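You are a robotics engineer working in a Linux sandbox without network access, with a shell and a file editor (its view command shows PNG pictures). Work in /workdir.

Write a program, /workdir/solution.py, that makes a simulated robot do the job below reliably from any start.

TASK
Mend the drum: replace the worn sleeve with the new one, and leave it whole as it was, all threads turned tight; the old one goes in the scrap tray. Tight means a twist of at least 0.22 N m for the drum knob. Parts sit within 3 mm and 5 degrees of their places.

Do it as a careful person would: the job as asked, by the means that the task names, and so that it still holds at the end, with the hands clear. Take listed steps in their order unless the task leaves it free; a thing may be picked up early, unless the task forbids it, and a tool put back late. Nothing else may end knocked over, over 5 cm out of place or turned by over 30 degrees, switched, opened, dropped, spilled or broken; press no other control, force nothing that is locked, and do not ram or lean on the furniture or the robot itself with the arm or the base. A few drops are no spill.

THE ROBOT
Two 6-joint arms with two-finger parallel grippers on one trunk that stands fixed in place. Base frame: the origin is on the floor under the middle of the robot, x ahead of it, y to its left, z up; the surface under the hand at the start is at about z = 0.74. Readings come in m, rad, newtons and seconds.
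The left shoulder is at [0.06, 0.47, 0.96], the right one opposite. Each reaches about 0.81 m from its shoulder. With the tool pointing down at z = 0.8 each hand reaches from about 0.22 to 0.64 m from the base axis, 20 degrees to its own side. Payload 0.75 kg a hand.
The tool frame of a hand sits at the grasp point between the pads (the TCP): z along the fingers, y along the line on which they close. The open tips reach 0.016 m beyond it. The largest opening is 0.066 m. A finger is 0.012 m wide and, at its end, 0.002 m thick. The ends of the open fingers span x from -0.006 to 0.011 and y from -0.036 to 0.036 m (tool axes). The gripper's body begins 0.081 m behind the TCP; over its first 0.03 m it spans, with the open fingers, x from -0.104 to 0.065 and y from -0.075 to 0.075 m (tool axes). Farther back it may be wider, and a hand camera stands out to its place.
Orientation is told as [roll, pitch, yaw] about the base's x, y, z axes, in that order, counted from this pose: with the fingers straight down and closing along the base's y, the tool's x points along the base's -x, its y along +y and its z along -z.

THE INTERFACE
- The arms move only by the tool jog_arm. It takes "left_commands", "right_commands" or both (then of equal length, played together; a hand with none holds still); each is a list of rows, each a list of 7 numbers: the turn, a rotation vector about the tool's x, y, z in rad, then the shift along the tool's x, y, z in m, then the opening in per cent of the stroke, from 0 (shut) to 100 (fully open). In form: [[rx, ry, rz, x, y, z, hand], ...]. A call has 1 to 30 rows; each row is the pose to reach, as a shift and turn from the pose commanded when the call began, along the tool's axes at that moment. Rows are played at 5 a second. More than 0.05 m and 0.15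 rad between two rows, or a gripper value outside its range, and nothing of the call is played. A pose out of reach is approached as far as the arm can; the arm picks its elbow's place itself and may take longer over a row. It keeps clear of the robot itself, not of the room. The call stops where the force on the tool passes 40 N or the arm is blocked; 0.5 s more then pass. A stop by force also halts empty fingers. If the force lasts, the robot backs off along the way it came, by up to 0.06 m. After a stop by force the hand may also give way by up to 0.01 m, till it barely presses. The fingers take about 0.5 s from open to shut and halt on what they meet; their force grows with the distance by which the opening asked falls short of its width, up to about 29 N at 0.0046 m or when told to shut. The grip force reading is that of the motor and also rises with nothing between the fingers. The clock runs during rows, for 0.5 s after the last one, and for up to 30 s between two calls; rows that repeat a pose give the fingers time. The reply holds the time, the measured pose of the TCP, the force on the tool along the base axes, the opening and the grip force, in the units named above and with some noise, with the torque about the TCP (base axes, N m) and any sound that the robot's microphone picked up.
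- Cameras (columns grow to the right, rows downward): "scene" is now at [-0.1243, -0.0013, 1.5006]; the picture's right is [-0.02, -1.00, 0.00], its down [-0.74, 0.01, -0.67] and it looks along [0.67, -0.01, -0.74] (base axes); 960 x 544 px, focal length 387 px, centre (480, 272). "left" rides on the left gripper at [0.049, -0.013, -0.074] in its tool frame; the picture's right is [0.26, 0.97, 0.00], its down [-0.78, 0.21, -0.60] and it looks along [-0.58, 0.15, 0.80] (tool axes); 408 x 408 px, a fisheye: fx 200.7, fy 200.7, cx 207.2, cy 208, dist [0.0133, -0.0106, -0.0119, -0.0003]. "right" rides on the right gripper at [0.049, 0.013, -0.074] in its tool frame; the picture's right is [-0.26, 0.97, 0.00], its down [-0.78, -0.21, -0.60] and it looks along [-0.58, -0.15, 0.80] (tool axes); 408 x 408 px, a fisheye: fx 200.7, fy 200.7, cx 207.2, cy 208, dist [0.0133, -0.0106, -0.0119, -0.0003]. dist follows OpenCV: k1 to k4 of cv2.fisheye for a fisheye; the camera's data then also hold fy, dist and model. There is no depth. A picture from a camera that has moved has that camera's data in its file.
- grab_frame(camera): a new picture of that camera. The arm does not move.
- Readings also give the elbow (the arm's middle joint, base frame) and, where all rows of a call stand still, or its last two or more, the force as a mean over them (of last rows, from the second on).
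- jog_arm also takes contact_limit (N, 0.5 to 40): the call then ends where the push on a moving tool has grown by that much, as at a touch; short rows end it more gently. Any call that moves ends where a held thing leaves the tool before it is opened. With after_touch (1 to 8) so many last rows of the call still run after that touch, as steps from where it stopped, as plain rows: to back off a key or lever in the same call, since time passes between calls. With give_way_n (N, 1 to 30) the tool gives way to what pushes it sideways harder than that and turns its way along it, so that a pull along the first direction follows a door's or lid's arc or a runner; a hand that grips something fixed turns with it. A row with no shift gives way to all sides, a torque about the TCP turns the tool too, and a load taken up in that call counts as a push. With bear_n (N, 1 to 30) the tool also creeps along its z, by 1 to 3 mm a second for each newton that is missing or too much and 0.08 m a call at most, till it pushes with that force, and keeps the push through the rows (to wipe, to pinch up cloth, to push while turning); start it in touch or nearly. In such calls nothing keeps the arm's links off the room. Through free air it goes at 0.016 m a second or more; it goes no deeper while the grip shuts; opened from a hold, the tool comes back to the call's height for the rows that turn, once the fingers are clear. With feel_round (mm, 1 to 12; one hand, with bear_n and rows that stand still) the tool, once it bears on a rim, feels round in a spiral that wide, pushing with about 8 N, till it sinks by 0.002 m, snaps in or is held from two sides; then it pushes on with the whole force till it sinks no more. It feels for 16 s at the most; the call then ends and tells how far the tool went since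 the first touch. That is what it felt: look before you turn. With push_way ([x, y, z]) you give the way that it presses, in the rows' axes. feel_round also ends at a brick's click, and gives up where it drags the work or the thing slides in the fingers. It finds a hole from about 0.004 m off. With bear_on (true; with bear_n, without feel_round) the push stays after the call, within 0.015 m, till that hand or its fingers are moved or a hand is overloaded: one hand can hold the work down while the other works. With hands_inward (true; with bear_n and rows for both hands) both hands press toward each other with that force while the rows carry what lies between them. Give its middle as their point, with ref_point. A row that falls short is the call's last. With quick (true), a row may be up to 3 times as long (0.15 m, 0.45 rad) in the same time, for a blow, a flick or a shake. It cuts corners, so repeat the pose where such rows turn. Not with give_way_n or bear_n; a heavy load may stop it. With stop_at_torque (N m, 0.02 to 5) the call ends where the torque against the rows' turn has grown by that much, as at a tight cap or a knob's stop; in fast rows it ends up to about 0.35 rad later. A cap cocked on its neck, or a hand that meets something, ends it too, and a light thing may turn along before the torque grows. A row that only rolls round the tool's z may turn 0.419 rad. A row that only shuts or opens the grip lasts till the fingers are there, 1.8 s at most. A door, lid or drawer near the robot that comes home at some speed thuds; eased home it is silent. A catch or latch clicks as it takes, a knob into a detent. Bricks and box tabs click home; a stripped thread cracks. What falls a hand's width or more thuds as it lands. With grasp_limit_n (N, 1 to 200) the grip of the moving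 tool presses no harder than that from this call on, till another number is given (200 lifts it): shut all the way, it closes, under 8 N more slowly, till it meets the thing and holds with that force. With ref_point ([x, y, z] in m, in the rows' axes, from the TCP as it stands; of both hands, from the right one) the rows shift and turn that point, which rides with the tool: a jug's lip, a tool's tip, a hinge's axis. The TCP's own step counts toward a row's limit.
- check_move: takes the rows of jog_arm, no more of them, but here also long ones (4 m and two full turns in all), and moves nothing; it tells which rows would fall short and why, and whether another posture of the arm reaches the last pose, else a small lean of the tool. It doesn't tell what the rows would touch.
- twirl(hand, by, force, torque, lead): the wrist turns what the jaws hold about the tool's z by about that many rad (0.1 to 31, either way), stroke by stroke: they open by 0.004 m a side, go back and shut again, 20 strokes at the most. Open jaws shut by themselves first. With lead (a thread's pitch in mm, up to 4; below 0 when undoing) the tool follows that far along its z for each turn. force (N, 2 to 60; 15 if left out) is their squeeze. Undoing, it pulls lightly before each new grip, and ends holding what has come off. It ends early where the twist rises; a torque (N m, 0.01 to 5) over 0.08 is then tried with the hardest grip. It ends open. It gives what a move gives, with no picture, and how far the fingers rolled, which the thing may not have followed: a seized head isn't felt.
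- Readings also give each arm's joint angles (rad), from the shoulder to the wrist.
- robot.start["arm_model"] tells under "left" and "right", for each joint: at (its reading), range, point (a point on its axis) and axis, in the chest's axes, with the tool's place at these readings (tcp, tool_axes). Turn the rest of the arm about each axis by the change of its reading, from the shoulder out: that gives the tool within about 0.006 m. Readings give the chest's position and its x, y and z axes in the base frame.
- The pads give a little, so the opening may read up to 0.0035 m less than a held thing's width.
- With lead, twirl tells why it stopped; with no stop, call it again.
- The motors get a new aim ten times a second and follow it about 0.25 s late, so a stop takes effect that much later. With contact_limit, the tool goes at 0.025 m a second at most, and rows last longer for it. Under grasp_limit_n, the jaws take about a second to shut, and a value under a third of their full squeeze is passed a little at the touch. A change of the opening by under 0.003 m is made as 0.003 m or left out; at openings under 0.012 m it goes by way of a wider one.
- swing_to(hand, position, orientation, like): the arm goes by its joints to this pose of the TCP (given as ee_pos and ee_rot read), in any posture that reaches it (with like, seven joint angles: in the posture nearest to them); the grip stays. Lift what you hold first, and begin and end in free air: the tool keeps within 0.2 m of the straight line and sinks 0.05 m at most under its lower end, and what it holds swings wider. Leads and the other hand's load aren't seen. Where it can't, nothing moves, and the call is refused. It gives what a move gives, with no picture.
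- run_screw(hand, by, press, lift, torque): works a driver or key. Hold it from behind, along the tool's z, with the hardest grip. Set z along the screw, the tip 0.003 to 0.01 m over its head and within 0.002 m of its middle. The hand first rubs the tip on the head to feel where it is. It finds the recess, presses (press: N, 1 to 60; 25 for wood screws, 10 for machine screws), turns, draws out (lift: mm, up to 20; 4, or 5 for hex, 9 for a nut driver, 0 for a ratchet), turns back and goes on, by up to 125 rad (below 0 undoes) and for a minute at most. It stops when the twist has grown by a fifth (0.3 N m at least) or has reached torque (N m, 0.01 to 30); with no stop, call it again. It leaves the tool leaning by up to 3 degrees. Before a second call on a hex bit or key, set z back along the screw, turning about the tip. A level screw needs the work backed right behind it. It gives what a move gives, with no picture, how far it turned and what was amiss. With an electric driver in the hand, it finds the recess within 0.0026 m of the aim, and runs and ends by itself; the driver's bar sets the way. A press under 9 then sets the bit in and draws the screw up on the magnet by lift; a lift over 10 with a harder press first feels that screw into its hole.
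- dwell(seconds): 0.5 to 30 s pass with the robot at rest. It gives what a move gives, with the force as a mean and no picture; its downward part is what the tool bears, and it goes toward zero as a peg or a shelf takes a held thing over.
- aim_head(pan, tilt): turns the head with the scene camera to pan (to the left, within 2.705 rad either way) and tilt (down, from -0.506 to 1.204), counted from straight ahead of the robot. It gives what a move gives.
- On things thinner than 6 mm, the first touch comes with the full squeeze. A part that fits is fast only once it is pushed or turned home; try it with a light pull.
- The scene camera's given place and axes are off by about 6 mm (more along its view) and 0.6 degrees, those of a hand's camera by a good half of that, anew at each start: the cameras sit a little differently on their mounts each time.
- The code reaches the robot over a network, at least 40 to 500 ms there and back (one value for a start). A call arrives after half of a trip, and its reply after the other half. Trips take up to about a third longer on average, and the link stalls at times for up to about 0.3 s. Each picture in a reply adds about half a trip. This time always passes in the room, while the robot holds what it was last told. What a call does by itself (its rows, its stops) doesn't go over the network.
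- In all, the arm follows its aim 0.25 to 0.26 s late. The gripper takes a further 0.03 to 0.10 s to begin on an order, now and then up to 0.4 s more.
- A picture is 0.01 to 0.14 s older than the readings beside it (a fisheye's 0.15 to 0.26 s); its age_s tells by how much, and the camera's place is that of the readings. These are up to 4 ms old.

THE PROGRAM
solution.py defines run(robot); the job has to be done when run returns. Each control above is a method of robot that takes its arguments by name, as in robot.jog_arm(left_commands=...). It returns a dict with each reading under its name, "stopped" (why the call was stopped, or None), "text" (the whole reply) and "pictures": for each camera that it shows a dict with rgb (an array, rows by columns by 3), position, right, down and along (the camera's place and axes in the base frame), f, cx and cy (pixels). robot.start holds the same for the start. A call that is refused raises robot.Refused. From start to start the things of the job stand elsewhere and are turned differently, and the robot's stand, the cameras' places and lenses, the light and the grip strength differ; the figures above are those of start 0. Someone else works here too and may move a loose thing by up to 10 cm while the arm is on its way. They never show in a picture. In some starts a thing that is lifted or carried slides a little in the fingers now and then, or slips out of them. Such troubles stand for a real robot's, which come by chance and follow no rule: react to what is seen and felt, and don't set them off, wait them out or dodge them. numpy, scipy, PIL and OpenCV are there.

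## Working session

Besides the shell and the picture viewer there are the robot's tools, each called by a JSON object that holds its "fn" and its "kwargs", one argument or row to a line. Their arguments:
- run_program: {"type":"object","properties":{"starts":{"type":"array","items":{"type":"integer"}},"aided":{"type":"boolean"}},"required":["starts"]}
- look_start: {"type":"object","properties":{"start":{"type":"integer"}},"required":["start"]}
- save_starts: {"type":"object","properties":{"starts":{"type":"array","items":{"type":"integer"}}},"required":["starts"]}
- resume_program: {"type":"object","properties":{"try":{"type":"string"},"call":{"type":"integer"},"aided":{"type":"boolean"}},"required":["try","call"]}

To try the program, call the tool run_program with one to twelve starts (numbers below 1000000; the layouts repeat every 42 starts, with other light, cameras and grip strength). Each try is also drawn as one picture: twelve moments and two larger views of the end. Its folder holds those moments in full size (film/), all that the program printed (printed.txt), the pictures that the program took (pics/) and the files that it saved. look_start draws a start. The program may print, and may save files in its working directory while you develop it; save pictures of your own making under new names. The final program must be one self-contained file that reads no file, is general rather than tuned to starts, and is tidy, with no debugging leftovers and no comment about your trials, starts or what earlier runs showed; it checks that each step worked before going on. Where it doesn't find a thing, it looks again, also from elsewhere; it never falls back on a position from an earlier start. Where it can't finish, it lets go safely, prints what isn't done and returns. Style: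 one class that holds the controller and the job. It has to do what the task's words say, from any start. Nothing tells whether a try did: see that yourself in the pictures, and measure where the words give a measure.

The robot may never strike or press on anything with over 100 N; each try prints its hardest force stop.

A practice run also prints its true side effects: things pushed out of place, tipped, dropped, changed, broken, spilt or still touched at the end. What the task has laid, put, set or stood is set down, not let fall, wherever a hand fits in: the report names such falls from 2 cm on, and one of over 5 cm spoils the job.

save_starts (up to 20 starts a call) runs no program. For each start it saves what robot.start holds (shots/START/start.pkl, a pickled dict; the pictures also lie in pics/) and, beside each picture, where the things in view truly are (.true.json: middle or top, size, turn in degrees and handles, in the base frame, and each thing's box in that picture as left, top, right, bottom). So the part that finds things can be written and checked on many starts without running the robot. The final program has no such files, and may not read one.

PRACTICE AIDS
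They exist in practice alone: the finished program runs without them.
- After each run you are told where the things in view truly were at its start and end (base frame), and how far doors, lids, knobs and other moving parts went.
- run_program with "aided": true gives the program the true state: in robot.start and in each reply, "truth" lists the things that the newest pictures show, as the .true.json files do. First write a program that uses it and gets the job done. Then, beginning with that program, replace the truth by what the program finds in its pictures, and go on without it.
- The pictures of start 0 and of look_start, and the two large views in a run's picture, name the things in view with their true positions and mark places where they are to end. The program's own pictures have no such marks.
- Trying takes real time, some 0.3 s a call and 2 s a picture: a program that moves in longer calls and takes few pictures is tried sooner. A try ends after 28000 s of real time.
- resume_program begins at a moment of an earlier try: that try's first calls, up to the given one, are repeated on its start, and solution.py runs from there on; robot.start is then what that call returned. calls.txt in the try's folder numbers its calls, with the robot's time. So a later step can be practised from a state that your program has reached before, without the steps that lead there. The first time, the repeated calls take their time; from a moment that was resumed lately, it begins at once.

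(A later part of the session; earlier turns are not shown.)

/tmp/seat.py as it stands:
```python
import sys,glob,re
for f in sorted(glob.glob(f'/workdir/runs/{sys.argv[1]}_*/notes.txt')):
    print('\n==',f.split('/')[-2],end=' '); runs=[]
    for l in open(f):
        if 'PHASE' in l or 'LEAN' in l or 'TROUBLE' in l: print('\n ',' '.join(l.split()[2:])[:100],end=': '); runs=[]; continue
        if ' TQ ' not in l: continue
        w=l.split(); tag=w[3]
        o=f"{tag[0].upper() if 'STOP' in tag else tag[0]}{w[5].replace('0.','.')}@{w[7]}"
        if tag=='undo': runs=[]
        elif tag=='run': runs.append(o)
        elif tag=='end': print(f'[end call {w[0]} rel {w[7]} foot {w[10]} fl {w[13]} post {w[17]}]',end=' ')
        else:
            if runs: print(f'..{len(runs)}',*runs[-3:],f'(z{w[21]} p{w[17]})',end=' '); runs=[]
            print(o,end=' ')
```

```bash
cd /workdir && rm -rf runs/059_*/pics; python /tmp/seat.py 059 | cut -c1-900 | head -60
```

```text
== 059_start0 
  LEAN 0.0: b-.07@0 
  PHASE from start: w.03@84 w.14@83 ..8 r.11@10 r.18@-2 r.36@-13 (z893.1 p-107.0) w.18@-13 w.38@-14 w.40@-16 w.45@-18 w.50@-20 w.58@-21 b-.23@-21 b-.44@-21 [end call 91 rel -21 foot 0.868 fl 0.864 post -109.0] 
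  PHASE breakaway: b-.21@-22 b-.15@-21 b-.39@-21 b-.42@-21 b-.38@-20 b-.35@-19 
  PHASE again: w.05@133 w.04@131 ..13 r.08@-1 r.32@-11 r.52@-21 (z894.6 p-112.0) w.09@-21 w.57@-21 w.55@-23 b-.29@-23 b-.37@-23 [end call 180 rel -23 foot 0.868 fl 0.864 post -113.0] 
  PHASE breakaway: b-.24@-23 b-.35@-23 b-.46@-22 b-.45@-21 b-.41@-20 b-.41@-19 
== 059_start10 
  LEAN 0.25: b.01@0 
  PHASE from start: w.17@59 w.20@56 ..6 r-.01@11 r-.03@0 r.19@-10 (z895.8 p-68.0) w.34@-12 w.45@-13 w.20@-16 w.43@-18 w.51@-20 w.71@-21 b-.18@-21 b-.16@-20 b-.31@-20 b-.21@-18 b-.26@-18 R-.27@-20 w.55@-21 w.39@-20 w.43@-20 w.49@-20 w.63@-20 b-.02@-20 b-.16@-21 b-.12@-21 b-.28@-20 b-.43@-20 [end call 121 rel -20 foot 0.869 fl 0.864 post -76.0] 
  PHASE breakaway: b-.14@-20 b-.38@-20 b-.40@-19 b-.48@-19 b-.49@-18 b-.45@-18 
  PHASE again: w.13@65 w.23@63 ..6 r.07@20 r-.02@9 r.05@-2 (z900.0 p-76.0) w.31@-3 w.32@-5 R-.02@-15 w.39@-16 w.54@-18 w.55@-19 b-.14@-19 b-.42@-19 [end call 222 rel -19 foot 0.869 fl 0.864 post -76.0] 
  PHASE breakaway: b-.25@-19 b-.40@-19 b-.44@-18 b-.42@-17 b-.46@-17 b-.53@-16 
== 059_start20 
  LEAN 0.25: b-.00@0 
  PHASE from start: w.11@43 w.23@41 R-.08@33 w.19@32 w.21@29 ..5 r.07@-4 r.16@-15 r.45@-22 (z897.0 p-60.0) w.45@-22 w.55@-24 w.62@-24 b-.21@-24 b-.50@-24 [end call 103 rel -24 foot 0.868 fl 0.863 post -61.0] 
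  PHASE breakaway: b-.12@-24 b-.38@-24 b-.44@-24 b-.53@-23 b-.53@-23 b-.43@-23 
  PHASE again: b.13@-15 w.20@43 w.21@41 ..6 r-.03@-3 r.15@-13 r.37@-21 (z897.3 p-60.0) w.40@-21 w.38@-24 w.67@-25 w.73@-26 b-.26@-25 b-.36@-26 [end call 199 rel -26 foot 0.868 fl 0.863 post -60.0] 
  PHASE breakaway: b-.24@-25 b-.34@-26 b-.30@-25 b-.42@-25 b-.55@-25 b-.46@-25 
== 059_start24 
  LEAN 0.2: b.00@0 
  PHASE from start: w.11@23 w.19@21 ..6 r.33@-19 r.16@-29 r.10@-38 (z894.0 p-38.0) w.20@-40 w.24@-42 R-.33@-45 w.09@-47 w.44@-48 w.54@-48 w.72@-48 b-.30@-48 b-.44@-48 [end call 106 rel -48 foot 0.868 fl 0.863 post -42.0] 
  PHASE breakaway: b-.13@-47 b-.09@-47 b-.15@-46 b-.27@-45 b-.34@-45 b-.58@-45 
  PHASE again: w.13@30 w.17@27 ..6 r.19@-16 r.31@-26 r.10@-36 (z894.6 p-42.0) w.46@-36 w.74@-36 w.66@-36 b-.12@-36 b-.15@-35 b-.14@-35 b-.22@-34 b-.49@-34 [end call 195 rel -34 foot 0.868 fl 0.863 post -45.0] 
  PHASE breakaway: b-.22@-34 b-.33@-34 b-.48@-34 b-.31@-34 b-.39@-33 b-.50@-34 
== 059_start28 
  LEAN 0.2: b-.00@0 
  PHASE from start: w.20@45 w.28@42 ..1 r-.12@34 (z898.3 p-121.0) w.25@32 w.21@30 ..5 r-.01@-4 r.02@-14 r.09@-24 (z895.8 p-121.0) w.46@-25 w.65@-27 w.31@-29 w.65@-29 w.66@-30 b-.39@-30 [end call 105 rel -30 foot 0.868 fl 0.863 post -124.0] 
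  PHASE breakaway: b-.08@-30 b-.37@-30 b-.51@-30 b-.63@-30 b-.30@-30 b-.45@-29 
  PHASE again: w.28@46 w.23@43 ..6 r-.07@-3 r.06@-14 r.23@-22 (z894.7 p-124.0) w.43@-23 w.54@-24 w.46@-27 w.70@-28 w.75@-29 b-.26@-29 b-.34@-29 [end call 193 rel -29 foot 0.868 fl 0.863 post -125.0] 
  PHASE breakaway: b-.08@-29 b-.32@-29 b-.52@-29 b-.45@-29 b-.58@-29 b-.49@-29 
== 059_start35 
  LEAN 0.0: b-.03@0 
  PHASE from start: w.00@82 w.11@80 ..8 r.14@6 r.32@-5 r.49@-16 (z895.1 p-133.0) w.46@-17 w.48@-19 w.52@-21 b-.20@-21 b-.40@-21 [end call 87 rel -21 foot 0.869 fl 0.864 post -133.0] 
  PHASE breakaway: b-.27@-21 b-.36@-21 b-.37@-20 b-.38@-19 b-.39@-18 b-.31@-17 
  PHASE again: w.09@134 w.10@132 ..13 r.16@0 r.28@-11 r.57@-21 (z894.5 p-134.0) w.14@-23 w.34@-24 w.66@-25 w.74@-26 b-.24@-26 b-.35@-26 [end call 180 rel -26 foot 0.868 fl 0.863 post -135.0] 
  PHASE breakaway: b-.21@-26 b-.32@-26 b-.58@-26 b-.54@-25 b-.51@-25 b-.64@-24 
== 059_start4061 
  LEAN 0.1: b.00@0 
  PHASE from start: w.11@38 w.21@36 ..1 r.01@27 (z894.0 p-45.0) w.11@25 w.09@23 ..4 r.13@1 r.22@-10 r.44@-19 (z898.2 p-45.0) w.51@-20 w.57@-22 b-.13@-21 b-.21@-21 b-.34@-21 [end call 94 rel -21 foot 0.869 fl 0.864 post -45.0] 
  PHASE breakaway: b-.24@-21 b-.37@-21 b-.48@-20 b-.44@-19 b-.45@-18 b-.42@-17 
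  PHASE again: w.11@96 w.18@94 ..6 r-.05@49 r.05@38 r-.04@27 (z894.3 p-45.0) w.08@25 w.08@23 ..4 r.06@1 r.25@-10 r.40@-18 (z894.6 p-46.0) w.50@-18 w.55@-21 b-.26@-21 b-.34@-21 [end call 191 rel -20 foot 0.869 fl 0.864 post -46.0] 
  PHASE breakaway: b-.07@-20 b-.39@-20 b-.47@-20 b-.55@-19 b-.50@-19 b-.46@-18 
```

```bash
cd /workdir && cp -r src src_059 2>/dev/null; ls; wc -l src/*; cat build.sh; cat src/0_head.py
```

```text
__pycache__
build.sh
dev
pics
runs
shots
solution.py
src
src_014
src_015
src_026
src_030
src_033
src_041
src_059
start0
v
  217 src/0_head.py
   94 src/1_kin.py
  139 src/2_motion.py
  289 src/3_vision.py
  203 src/4_plan.py
  426 src/5_job.py
   56 src/9_dev.py
 1424 total
#!/bin/bash
cd /workdir
if [ "$1" = final ]; then (cat src/[0-8]_*.py | grep -v '#DEV'; printf '\n\ndef run(robot):\n    DrumMender(robot).mend()\n') > solution.py; else cat src/[0-9]_*.py > solution.py; fi
python -m py_compile solution.py && wc -l solution.py
"""Replace the worn sleeve of a sanding drum that stands on its setting post."""
from types import SimpleNamespace as Bag

import cv2
import numpy as np
from scipy.spatial.transform import Rotation

UP = np.array([0.0, 0.0, 1.0])
FLAT = np.array([1.0, 1.0, 0.0])
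DOWN = np.diag([-1.0, 1.0, -1.0])       # the tool's axes with the fingers straight down
JOINTS = [0, 1, 3, 4, 5, 6]             # the readings that belong to real joints
STROKE = 0.066
STAND_X, STAND_Z = 0.17, 0.835          # the upper front edge of the robot's stand
TABLE_Z = 0.74
MAT_Z = 0.75
MAT_HALF = np.array([0.1627, 0.338])
TRAVEL_Z = MAT_Z + 0.19                 # from here on a held part clears the post
SPINDLE_Z = MAT_Z + 0.132
CLEAR_Z = SPINDLE_Z + 0.012
TRAY_HALF = np.array([0.06, 0.05])
TRAY_FLOOR = 0.004
PITCH = 0.0015
BINDING = 0.33                          # the twist read at the 0.22 N m asked for, with the wrist's friction
TIGHT = 0.47                            # the same with a margin
EASY = 0.004                            # the margin of reach and of room that is sought
LEANS = (0.0, 0.15, 0.3, 0.45, 0.6, 0.75, 0.9)
BACK_LEANS = (-0.15, -0.3, -0.45)       # for what stands close to the robot
RIGHTING_LEANS = (-0.3, 0.45, -0.45, 0.6, -0.15, 0.3, -0.6, 0.15)

# Points in the tool's frame: on the fingers' rail, the open fingers, the bracket ahead and the camera behind.
RAIL = np.array([[x, y, -0.079] for x in (-0.036, 0.0, 0.036) for y in np.linspace(-0.075, 0.075, 9)])
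HAND = np.r_[RAIL,
             [[0.003 + edge * x, side * y, z] for side in (-1, 1) for edge in (-1, 1)
              for x, y, z in ((0.007, 0.036, 0.016), (0.014, 0.047, -0.01), (0.022, 0.06, -0.04))],
             [[x, y, z] for y in (-0.025, 0.0, 0.025)
              for x, z in ((-0.104, -0.095), (-0.082, -0.09), (-0.06, -0.09), (0.05, -0.07), (0.068, -0.075))]]
# Balls that cover a finger: the place along the tool's z, and the radius.
FINGER = ((0.006, 0.008), (-0.012, 0.016), (-0.036, 0.026), (-0.06, 0.032))

# Middle and half range of each colour as (ln R/G, ln B/G, ln G), counted from the mat's colour, and whether it glares.
TINTS = {
    "mat": (0.0, 0.0, -0.2, 0.08, 0.08, 0.9, 0),
    "grey": (0.1, 0.13, 0.1, 0.08, 0.07, 0.8, 1),
    "alloy": (0.12, 0.11, 0.35, 0.08, 0.07, 0.55, 1),
    "dark": (0.14, 0.09, -0.75, 0.09, 0.09, 0.7, 0),
    "yellow": (0.24, -0.46, 0.1, 0.28, 0.4, 1.1, 1),
    "red": (0.72, -0.1, -0.9, 0.36, 0.2, 1.4, 0),
    "blue": (-0.19, 0.42, -0.6, 0.2, 0.2, 1.3, 0),
    "tan": (0.24, -0.12, -0.4, 0.12, 0.14, 0.8, 0),
}
GLARE = np.float32([0, 0, 3])           # stands for the colour of what is too bright for the camera


def turn(vector):
    return Rotation.from_rotvec(vector).as_matrix()


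def turn_of(matrix):
    return Rotation.from_matrix(matrix).as_rotvec()


def unit(v):
    return v / (np.linalg.norm(v, axis=-1, keepdims=True) + 1e-12)


def size(v):
    return np.linalg.norm(v, axis=-1)


def lean_of(up):
    """The tool's lean at which this direction in its frame points up."""
    return np.arctan2(-up[0], -up[2])


def apart(a, b):
    return size((a - b) * FLAT)


def margin(box, half, points):
    """How far points lie inside a rectangle."""
    return (half - np.abs((points - box.p) @ box.R[:, :2])).min(-1)


def wrap(angle, period=2 * np.pi):
    return (angle + period / 2) % period - period / 2


def grid(*ticks):
    return np.stack(np.meshgrid(*ticks), -1).reshape(-1, len(ticks))


def ring(radius, z, count=48, lobes=0.0):
    angle = np.arange(count) * 2 * np.pi / count
    radius = radius + lobes * np.cos(6 * angle)
    return np.c_[radius * np.cos(angle), radius * np.sin(angle), np.full(count, z)]


def oblong(half, z, step):
    corners = np.c_[np.array([[1, 1], [-1, 1], [-1, -1], [1, -1], [1, 1]]) * half, np.full(5, z)]
    return np.vstack([np.linspace(a, b, int(size(b - a) / step), endpoint=False) for a, b in zip(corners, corners[1:])])


def rim(points, face, tint):
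    """Edge points round a loop; face is 1 for a top edge, -1 for a bottom edge, 0 if it is always seen."""
    along = unit(np.roll(points, -1, 0) - np.roll(points, 1, 0))
    return np.c_[points, along, np.cross(along, UP), np.tile(np.r_[face * UP, TINTS[tint]], (len(points), 1))]


def flank(points, heights, tint):
    """Edge points on a wall, seen where the wall turns out of sight."""
    out = np.cross(unit(np.roll(points, -1, 0) - points), UP)
    rest = np.c_[0 * out + UP, out, np.roll(out, 1, 0), np.tile(TINTS[tint], (len(points), 1))]
    return np.vstack([np.c_[points + UP * z, rest] for z in heights])


def outline(*edges):
    points, along, wall, face, tint = np.split(np.vstack(edges), [3, 6, 9, 12], 1)
    return Bag(points=points, along=along, wall=wall, face=face, tint=tint)


def likeness(tint, colours):
    middle, span, glares = np.split(np.float32(tint), [3, 6], -1)
    near = 1 / (1 + np.square(np.square((colours - middle) / span)).sum(-1))
    return np.where(colours[..., 2] == GLARE[2], glares[..., 0], near)


def make_thing(name, radius, upright, *toppled, seat=None, **figures):
    """A thing and the ways in which it can lie. Each way tells its shape about its middle, and:

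    half: the middle's height; period: the turn that repeats it; pinch: how far over the middle the pads take it;
    width: their opening then; tilt: its turn away from upright; righting: the turn that tips it back;
    tipped: how much higher its middle is after that.
    Of a part of the drum, seat is the middle's height on the post, rest that to which it slides by itself,
    and entry that where it first meets the post.
    Its place is "post", "mat", "tray", "hand", "lost", or "astray" if it has been found again.
    """
    upright = dict(dict(tilt=0.0, righting=0.0, tipped=0.0, period=0.0), **upright)
    return Bag(name=name, radius=radius, lies=[upright] + [dict(upright, **lie) for lie in toppled], **upright,
               seat=seat, **figures, p=UP * (seat or upright["half"]), R=np.eye(3), place="mat")


def turns_of(thing):
    """Turns about the vertical that cover all the looks of a thing, lying as it does."""
    yaws = np.arange(0, max(thing.period - 0.1, 0.1), max(np.pi / 12, thing.period / 16))
    return [turn(UP * yaw) @ turn([thing.tilt, 0, 0]) for yaw in yaws]


def make_post():
    return make_thing("post", 0.062, dict(
        half=0.01, edges=outline(rim(ring(0.0618, 0.0, 72), 0, "grey")),
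        patches=[(ring(0.057, 0.001, 24), "grey"), (ring(0.018, 0.1, 12), "dark")]))


def make_tray():
    return make_thing("scrap tray", size(TRAY_HALF), dict(
        half=0.014, period=np.pi, edges=outline(rim(oblong(TRAY_HALF, 0.014, 0.006), 0, "grey")),
        patches=[(np.vstack([oblong(TRAY_HALF - 0.004, 0.014, 0.014), ring(0.02, 0.014, 8)]), "grey")]))


def make_knob():
    star, hub = ring(0.0187, 0.0, 72, 0.0023), ring(0.011, 0.0, 36)
    upright = dict(half=0.0115, period=np.pi / 3, pinch=0.0045, width=0.0353,
                   edges=outline(rim(star + UP * 0.0115, 1, "dark"), rim(star, -1, "dark"),
                                 rim(ring(0.0076, 0.0127, 36), 0, "yellow")),
                   patches=[(ring(0.017, 0.01, 24, 0.0023), "dark"), (ring(0.004, 0.0127, 6), "yellow")])
    toppled = dict(width=0.04, pinch=-0.003,
                   edges=outline(rim(star + UP * 0.0055, 1, "dark"), rim(star - UP * 0.007, -1, "dark"),
                                 rim(hub - UP * 0.0175, -1, "dark"), flank(star, (-0.004, -0.001, 0.002), "dark"),
                                 flank(hub, (-0.016, -0.014, -0.012), "dark")),
                   patches=[(np.vstack([ring(0.017, z, 12, 0.0023) for z in (-0.005, 0.004)]
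                                       + [ring(radius, -0.016, 8) for radius in (0.005, 0.009)]), "dark")])
    return make_thing("knob", 0.021, upright,
                      dict(tilt=0.75, righting=0.7, half=0.016, tipped=-0.004, period=2 * np.pi, pinch=0.001,
                           width=0.039),
                      dict(toppled, tilt=np.pi / 2, righting=0.85, half=0.018, tipped=0.003, period=2 * np.pi),
                      dict(toppled, tilt=np.pi, righting=1.35, half=0.0055, tipped=0.015, pinch=0.002, width=0.0353),
                      seat=0.1305, rest=0.139, entry=0.1435, squeeze=200)


def make_flange():
    return make_thing("flange", 0.027, dict(
        half=0.005, pinch=0.0025, width=0.0525,
        edges=outline(rim(ring(0.0271, 0.005), 0, "alloy"), rim(ring(0.0065, 0.005, 16)[::-1], 0, "alloy")),
        patches=[(np.vstack([ring(0.0245, 0.005, 20), ring(0.014, 0.005, 8)]), "alloy")]),
        seat=0.114, rest=0.114, entry=0.137, squeeze=200)


def make_sleeve(name, tint, seat):
    outer = [rim(ring(0.0258, face * 0.019), face, tint) for face in (1, -1)]
    inner = [rim(ring(0.0239, face * 0.019, 36)[::-1], face, tint) for face in (1, -1)]
    upright = dict(half=0.019, pinch=0.002, width=0.049, edges=outline(*outer, *inner),
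                   patches=[(np.vstack([ring(0.024, z, 14) for z in (-0.017, 0, 0.017)]), tint)])
    lying = dict(tilt=np.pi / 2, righting=0.85, half=0.0258, tipped=0.0055, period=np.pi, pinch=-0.004,
                 edges=outline(*outer, flank(ring(0.0258, 0.0, 24), np.linspace(-0.015, 0.015, 9), tint)))
    return make_thing(name, 0.0255, upright, lying, seat=seat, rest=seat, entry=0.128, squeeze=15)


class DrumMender:
    """The controller and the job. Places are kept in a frame that is tied to the green mat."""

    def __init__(self, robot):
        self.robot = robot
        self.arms = [self.make_arm(name) for name in ("left", "right")]
        self.take(robot.start)
        for arm in self.arms:
            arm.aim = arm.q - self.slack(arm, arm.q)[0]
        self.mat = make_thing("mat", size(MAT_HALF), dict(
            half=0.0, period=np.pi, edges=outline(rim(oblong(MAT_HALF, 0.0, 0.011), 0, "mat"))))
        self.post, self.tray, self.knob, self.flange = make_post(), make_tray(), make_knob(), make_flange()
        self.blue = make_sleeve("blue sleeve", "blue", 0.089)
        self.worn = make_sleeve("worn sleeve", "tan", 0.051)
        self.new = make_sleeve("new sleeve", "red", 0.051)
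        self.things = [self.post, self.tray, self.knob, self.flange, self.blue, self.worn, self.new]
        for thing in (self.knob, self.flange, self.blue, self.worn):
            thing.place = "post"
        self.fitter = None              # the arm that works at the post
```

```bash
cd /workdir && cat src/5_job.py
```

```text
    # ------------------------------------------------------------------ taking and leaving parts

    def close_in(self, arm, thing, lean):
        """Bring the open hand just over the thing, following it if it is moved; returns the tool's axes."""
        if arm.opening < 100:
            self.release(arm)
        height, tilt = 0.08, thing.tilt
        for _ in range(8):
            R = self.approach(arm, thing, thing.p, lean, True)
            if R is None or thing.tilt != tilt:
                raise LookupError(f"the {thing.name} has to be taken another way")
            p, before = self.grasp_point(thing, thing.p, R), (thing.p, thing.R)
            if apart(thing.p, self.post.p) < 0.03:
                p[2] = max(p[2], SPINDLE_Z + 0.005)
            self.travel(arm, p + UP * height, R)
            self.locate(self.look(arm), thing)
            shift, spin = size(thing.p - before[0]), abs(wrap(turn_of(thing.R @ before[1].T)[2], np.pi / 3))
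            if shift < 0.004 and spin < 0.1 and height < 0.05 and thing.tilt == tilt:
                return R
            height = 0.036 if shift < 0.03 else 0.08
        raise LookupError(f"the {thing.name} does not keep still")

    def hold(self, arm, thing):
        """Check that the shut fingers have the thing, and note which way in it is to point up when it is put down."""
        if thing.tilt and arm.width > 0.018:
            thing.width = arm.width
        if abs(arm.width - thing.width) > 0.004:
            raise LookupError(f"the fingers missed the {thing.name}")
        p, R = self.pose(arm)
        thing.held = R.T @ (thing.p - p) * [1, 0, 1], R.T @ thing.R
        thing.top = thing.R.T @ turn(-np.sign(lean_of(R[2])) * thing.righting * R[:, 1]) @ UP if thing.tilt else UP
        arm.load, thing.place = thing, "hand"

    def pick(self, arm, thing, lean):
        R = self.close_in(arm, thing, lean)
        p = self.grasp_point(thing, thing.p, R)
        self.move(arm, p * FLAT + UP * min(self.pose(arm)[0][2], SPINDLE_Z + 0.025), R)
        self.move(arm, p + UP * 0.006, R)
        if not thing.tilt:
            self.locate(self.look(arm), thing)
            if size(self.grasp_point(thing, thing.p, R) - p) > 0.008 or thing.tilt:
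                raise LookupError(f"the {thing.name} has been moved")
        self.settle(arm, self.grasp_point(thing, thing.p, R), R, 0.0015)
        self.grip(arm, 0, grasp_limit_n=thing.squeeze)
        self.say(arm, "gripped " + thing.name)  #DEV
        self.hold(arm, thing)
        self.lift(arm)

    def lift(self, arm):
        thing, (p, R) = arm.load, self.pose(arm)
        rise = CLEAR_Z + thing.half - self.load_place(arm)[2] if apart(p, self.post.p) < 0.04 else 0.02
        if not self.move(arm, p + UP * max(rise, 0.005), R, step=0.007, free=False):
            raise LookupError(f"the {thing.name} does not come up")
        self.gauge(arm, self.look(arm))

    @staticmethod
    def carrying_lean(arm):
        return lean_of(arm.load.held[1] @ arm.load.top)

    @staticmethod
    def carrying_pose(arm, p, R):
        """The tool's pose near R with the held part at p, the right way up."""
        offset, axes = arm.load.held
        R = turn(np.cross(R @ axes @ arm.load.top, UP)) @ R
        return p - R @ offset, R

    def hover(self, arm, p, height):
        """Carry the held part to a height over where it is to go; returns the tool's axes and a picture from there."""
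        R = self.approach(arm, arm.load, p, self.carrying_lean(arm))
        if R is None:
            raise LookupError(f"the place for the {arm.load.name} is out of reach")
        self.travel(arm, *self.carrying_pose(arm, p + UP * height, R))
        view = self.look(arm)
        self.gauge(arm, view)
        return R, view

    def set_down(self, arm, spot):
        """Stand the held part at a spot on the mat, or without one in the tray."""
        thing, in_tray = arm.load, spot is None
        for _ in range(4):
            p = self.target(thing, "tray") if in_tray else spot
            R, view = self.hover(arm, p, 0.09 if in_tray else 0.02)
            if not in_tray:
                break
            self.locate(view, self.tray)
            if size(self.target(thing, "tray") - p) < 0.008:
                p = self.target(thing, "tray")
                self.move(arm, *self.carrying_pose(arm, p + UP * 0.035, R))
                break
        else:
            raise LookupError("the tray does not keep still")
        self.move(arm, *self.carrying_pose(arm, p - UP * 0.003, R), step=0.006, free=False)
        self.say(arm, "down")  #DEV
        if self.load_place(arm)[2] > p[2] + 0.007:
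            raise LookupError(f"something is in the way of the {thing.name}")
        self.relax(arm)
        self.release(arm, STROKE if thing.tilt else thing.width + 0.012)
        thing.p, thing.place = p, "astray" if thing.tilt else "tray" if in_tray else "mat"
        vars(thing).update(thing.lies[0], R=np.eye(3))
        tcp, R = self.pose(arm)
        self.move(arm, tcp + UP * 0.045, R)
        self.locate(self.look(arm), thing)

    def put_aside(self, arm, near):
        """Stand the held part on the nearest free spot that the arm reaches with its present hold."""
        spot = self.free_spot(arm.load, near, [(arm, self.carrying_lean(arm))])
        if spot is None:
            raise RuntimeError(f"there is no room for the {arm.load.name}")
        self.set_down(arm, spot)

    def put_on(self, arm):
        """Slip the held part over the core or the spindle, and down till it rests. The knob is kept in the hand."""
        thing = arm.load
        for _ in range(4):
            p = self.on_post(thing.seat)
            R, view = self.hover(arm, p, CLEAR_Z + thing.half - p[2])
            self.locate(view, self.post)
            if apart(self.post.p, p) < 0.004:
                break
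        height = thing.entry
        for _ in range(4):
            self.move(arm, *self.carrying_pose(arm, self.on_post(height + 0.004), R))
            view = self.look(arm)
            self.gauge(arm, view)
            self.locate(view, self.post)
            self.settle(arm, *self.carrying_pose(arm, self.on_post(height + 0.003), R), 0.0008)
            self.say(arm, "over")  #DEV
            height = self.work_down(arm, R)
            if height < thing.rest + 0.002:
                break
        else:
            raise LookupError(f"the {thing.name} does not go on")
        thing.p, thing.place = self.on_post(thing.rest), "post"
        if thing is not self.knob:
            self.relax(arm)
            self.release(arm)
            self.move(arm, self.pose(arm)[0] * FLAT + UP * (SPINDLE_Z + 0.025), R)
            thing.place = "lost"
            self.find(thing)

    def work_down(self, arm, R):
        """Lower the held part; where it catches, slide it to and fro across the post's axis. Returns its height."""
        thing, p, sweep = arm.load, self.load_place(arm), 0.0
        for _ in range(14):
            height = self.height(p)
            drop = 0.003 if sweep else 0.08 if thing.rest + 0.02 < height < thing.entry - 0.004 else 0.01
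            goal = self.on_post(max(height - drop, thing.rest - 0.004))
            across = turn(UP * 0.3) @ unit((goal - p) * FLAT)
            pose = self.carrying_pose(arm, goal + sweep * across, R)
            self.move(arm, *pose, step=0.002 if sweep else 0.005, free=False)
            self.say(arm, f"work {sweep:.4f}")  #DEV
            last, p = p, self.load_place(arm)
            if self.height(p) < thing.rest + 0.002:
                break
            if p[2] < (last[2] - 0.0015 if sweep else goal[2] + 0.0025):
                sweep = 0.0
            elif not sweep or apart(p, last) < 0.0007:
                sweep = np.clip(sweep + 0.0006, 0.002, 0.0045)
        return self.height(p)

    def load_place(self, arm):
        p, R = self.pose(arm)
        return p + R @ arm.load.held[0]

    def bring(self, thing, goal):
        """Take a part to the "post", the "mat" or the "tray", by way of the mat if one trip won't do."""
        for _ in range(7):
            if thing.place == goal and (goal != "post" or self.height(thing.p) < thing.rest + 0.002):
                return
            self.glance()
            arm, lean, spot = self.plan(thing, goal)
            self.note("PLAN", thing.name, goal, arm.name, lean, spot)  #DEV
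            self.pick(arm, thing, lean)
            if spot is None and goal == "post":
                self.put_on(arm)
            else:
                self.set_down(arm, spot)
        raise RuntimeError(f"the {thing.name} does not get to its place")

    # ------------------------------------------------------------------ the knob

    def knob_range(self, arm):
        """The least lean with which the arm can turn the knob, and how far it then rolls to either side.

        A lean blurs the reading of the twist, so near the seat it is kept small at the cost of short strokes.
        """
        p = self.on_post(self.knob.rest)
        for lean in np.arange(0, LEANS[-1], 0.05):
            limit = 2.6 if not lean else 0.6 if self.knob_gap() < 0.002 else 1.1
            R = self.attitude(arm, p, limit, lean)
            if self.overreach(arm, self.grasp_point(self.knob, p, R), R) < (0.0 if lean else 0.008):
                return lean, limit
        raise RuntimeError("the knob is out of reach")

    def knob_lean(self):
        return max(self.knob_range(self.fitter)[0], self.plan(self.knob, "mat")[1])

    def knob_gap(self):
        return self.height(self.knob.p) - self.knob.seat

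    def swing(self, arm, angle, lean, step=0.4, press=0.0, **options):
        """Turn the hand about the knob's axis, anticlockwise from above; False if it was stopped."""
        count = int(abs(angle) / (min(step, 0.1) if lean else step)) + 1
        angles = np.arange(1, count + 1) * angle / count
        if not lean:
            aims = arm.aim - np.outer(angles, np.eye(6)[5]) * np.sign(arm.axes[5] @ arm.tool[:, 2])
            return self.play(arm, [[0, 0, -a, 0, 0, 0] for a in angles], aims, **options)
        p = self.knob.p
        attitudes = [self.attitude(arm, p, roll, lean) for roll in self.roll_of(arm, p, self.pose(arm)[1]) + angles]
        poses = [(self.grasp_point(self.knob, p - UP * press, R), R) for R in attitudes]
        return self.follow(arm, poses, free=arm.opening > 0, **options)

    def seize_knob(self, arm, way):
        """Take the knob by its flats at the start of a stroke; returns the lean and the stroke's angle."""
        knob = self.knob
        lean, limit = self.knob_range(arm)
        self.release(arm, 0.06)
        p0, R0 = self.pose(arm)
        roll = self.roll_of(arm, knob.p, R0)
        R = self.attitude(arm, knob.p, roll, lean)
        if size(p0 - self.grasp_point(knob, knob.p, R)) > 0.01 or size(turn_of(R0.T @ R)) > 0.1:
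            self.move(arm, self.grasp_point(knob, knob.p, R), R)
        self.swing(arm, -way * ((limit + way * roll) // knob.period) * knob.period, lean)
        before = knob.p
        self.locate(self.look(arm), knob)
        if apart(knob.p, before) > 0.008:
            raise LookupError("the post has been moved")
        roll = self.roll_of(arm, knob.p, self.pose(arm)[1])
        roll += wrap(self.roll_of(arm, knob.p, knob.R) - roll, knob.period)
        R = self.attitude(arm, knob.p, roll, lean)
        self.settle(arm, self.grasp_point(knob, knob.p, R), R, 0.0013)
        self.grip(arm, 0, grasp_limit_n=200)
        if abs(arm.width - knob.width) > 0.004:
            raise LookupError("the fingers missed the knob")
        return lean, way * limit - roll

    def crack(self, arm):
        """Break the knob loose, bearing down so that the post isn't turned along; returns the angle turned."""
        for press in (0.009, 0.015, 0.021):
            self.nudge(arm, -press)
            self.swing(arm, 0.15, 0.0, 0.05)
            self.say(arm, "crack")  #DEV
            if arm.twist > -TIGHT:
                return 0.15
            self.swing(arm, -0.15, 0.0, 0.05)
        raise LookupError("the knob does not come loose")

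    def pull_knob(self, arm):
        """Pull lightly, and look whether the knob comes up without the post. If not, the pull is taken back."""
        rise = self.nudge(arm, 0.005)
        self.say(arm, f"pull {self.knob_gap() * 1e3:.2f} {rise * 1e3:.1f}")  #DEV
        if rise > 0.0025:
            self.knob.p = self.knob.p + UP * rise
            self.locate(self.look(arm), self.knob)
            if self.height(self.knob.p) > self.knob.rest + 0.0022:
                return True
        self.nudge(arm, -0.001 - rise)
        return False

    def unscrew(self):
        """Turn the knob till a light pull lifts it off, and stand it on the mat."""
        arm, knob = self.fitter, self.knob
        if knob.place != "post":
            return
        self.close_in(arm, knob, self.knob_lean())
        for _ in range(40):
            lean, angle = self.seize_knob(arm, 1)
            if self.knob_gap() < 0.0015:
                angle -= self.crack(arm)
            else:
                self.nudge(arm, -0.002)
            self.swing(arm, angle, lean, press=0.003)
            if self.height(knob.p) + PITCH * angle / (2 * np.pi) > knob.rest and self.pull_knob(arm):
                spot = self.plan(knob, "mat")[2]
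                self.hold(arm, knob)
                self.lift(arm)
                self.put_aside(arm, spot)
                return
        raise RuntimeError("the knob does not come off")

    def run_down(self, arm, angle, lean):
        """One clockwise stroke, which ends where the knob binds; returns the angle turned.

        A light push makes the thread catch. Near the seat it would hide the rise of the twist, so it is left off.
        """
        late = self.knob_gap() + PITCH * angle / (2 * np.pi) < 0.0015
        press, pieces = (0.0, int(-angle / 0.22) + 1) if late else (0.004, 1)
        roll = self.roll_of(arm, self.knob.p, self.pose(arm)[1])
        if press:
            self.nudge(arm, -press)
        for _ in range(pieces):
            if not self.swing(arm, angle / pieces, lean, press=press, stop_at_torque=0.3) or arm.twist > BINDING:
                break
        self.relax(arm)
        return self.roll_of(arm, self.knob.p, self.pose(arm)[1]) - roll

    def wind_up(self, arm):
        """Roll the wrist alone, in small steps, while the knob resists; True if it is tight and stays so."""
        self.relax(arm)
        twists = [BINDING]
        while len(twists) < 7 and max(twists[-2:]) >= BINDING and min(twists[-2:]) < TIGHT:
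            self.swing(arm, -0.04, 0.0)
            twists.append(arm.twist)
        self.say(arm, f"wind {np.round(twists, 2)}")  #DEV
        return min(twists[-2:]) >= TIGHT and self.holds_back(arm)

    def holds_back(self, arm):
        """Twist the other way; True if the knob withstands as much as is asked for."""
        self.relax(arm)
        for _ in range(5):
            self.swing(arm, 0.015, 0.0)
            if arm.twist < -BINDING:
                return True
        return False

    def screw(self):
        """Put the knob on and turn it tight. If it doesn't follow the thread, it is taken off again."""
        arm, knob = self.fitter, self.knob
        self.bring(knob, "post")
        if not arm.load:
            self.close_in(arm, knob, self.knob_lean())
        due = self.knob_gap()
        while self.knob_gap() < due + 2.5 * PITCH:
            lean, angle = self.seize_knob(arm, -1)
            if self.height(knob.p) > knob.rest + 0.0022:
                self.hold(arm, knob)
                raise LookupError("the knob sits askew on the spindle")
            if self.knob_gap() < 0.0025 and self.wind_up(arm):
                self.relax(arm)
                self.release(arm)
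                self.nudge(arm, 0.03)
                self.locate(self.look(arm), knob)
                self.note("FINAL", self.knob_gap())  #DEV
                if self.knob_gap() < 0.0025:
                    return
            else:
                due += PITCH * min(self.run_down(arm, angle, lean), -0.5) / (2 * np.pi)
                self.say(arm, f"screw {self.knob_gap() * 1e3:.1f} due {due * 1e3:.1f}")  #DEV
        self.release(arm)
        self.unscrew()
        raise LookupError("the knob does not run down its thread")

    # ------------------------------------------------------------------ the job

    def get_ready(self):
        """Find the mat and what stands on it, and let each arm learn its errors from views of the whole mat."""
        known = [self.calibrate_mount(arm) for arm in self.arms]
        self.make_way()
        if not all(mount or self.calibrate_mount(arm) for arm, mount in zip(self.arms, known)):
            raise LookupError("a hand's camera does not see its fingers")
        if not any(self.find_mat(pan, tilt) for pan, tilt in ((0.15, 0.9), (-0.15, 0.8), (0.45, 0.8))):
            raise LookupError("the mat is nowhere to be seen")
        view = self.survey()
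        for thing in (self.post, self.tray, self.new):
            fit = self.detect(view, thing, self.mat.p, 0.4)
            if fit:
                self.record(thing, fit)
                self.seen(view, thing, fit)  #DEV
            else:
                thing.place = "lost"
        self.fitter = min(self.arms, key=lambda arm: size(arm.points[1] - self.post.p))
        for arm in sorted(self.arms, key=lambda arm: arm is self.fitter):
            side = np.sign(arm.points[1][1])
            for across, roll in ((0.0, 0.0), (0.0, 0.9), (0.2, 1.0)):
                way = (self.mat.p - side * across * self.mat.R[:, 1] - arm.points[1]) * FLAT
                p = arm.points[1] + unit(way) * min(size(way), 0.5) + UP * 0.07
                self.travel(arm, p, self.attitude(arm, p, side * roll))
                self.look(arm)

    def check_tray(self):
        """Look whether the worn sleeve is still in the tray, and put it back if it isn't."""
        view = self.look_at(self.tray.p)
        self.locate(view, self.tray)
        self.locate(view, self.worn)
        self.bring(self.worn, "tray")

    def free_hands(self):
        for arm in self.arms:
            if arm.load:
                self.lift(arm)
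                self.put_aside(arm, arm.load.p)
            elif arm.opening < 100:
                self.release(arm)

    def attempt(self, name, step, *args):
        """Do a step, beginning with free hands and every thing's place known; after a mishap, begin it again."""
        for _ in range(10):
            try:
                self.free_hands()
                for thing in self.things:
                    if thing.place == "lost":
                        self.find(thing)
                self.fitter = self.nearer_arm(self.post.p)
                return step(*args)
            except LookupError as error:
                mishap = error
                print(f"An attempt to {name} failed, as {error}.")
                self.trouble()  #DEV
        raise RuntimeError(mishap)

    def mend(self):
        steps = [("find the things", self.get_ready),
                 ("undo the knob", self.unscrew),
                 ("put the knob aside", self.bring, self.knob, "mat"),
                 ("take the flange off", self.bring, self.flange, "mat"),
                 ("take the blue sleeve off", self.bring, self.blue, "mat"),
                 ("put the worn sleeve in the tray", self.bring, self.worn, "tray"),
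                 ("fit the new sleeve", self.bring, self.new, "post"),
                 ("put the blue sleeve back", self.bring, self.blue, "post"),
                 ("put the flange back", self.bring, self.flange, "post"),
                 ("screw the knob tight", self.screw),
                 ("check the tray", self.check_tray)]
        failures = (LookupError, RuntimeError, ValueError, self.robot.Refused)
        try:
            while steps:
                self.attempt(*steps[0])
                steps.pop(0)
            print("The drum is mended, and the worn sleeve is in the scrap tray.")
        except failures as error:
            print(f"Stopped, as {error}. Not done: {'; '.join(step[0] for step in steps)}.")
            self.trouble()  #DEV
        for withdraw in (self.free_hands, self.make_way):
            try:
                withdraw()
            except failures as error:
                print(f"The hands may not be free and clear, as {error}.")
```

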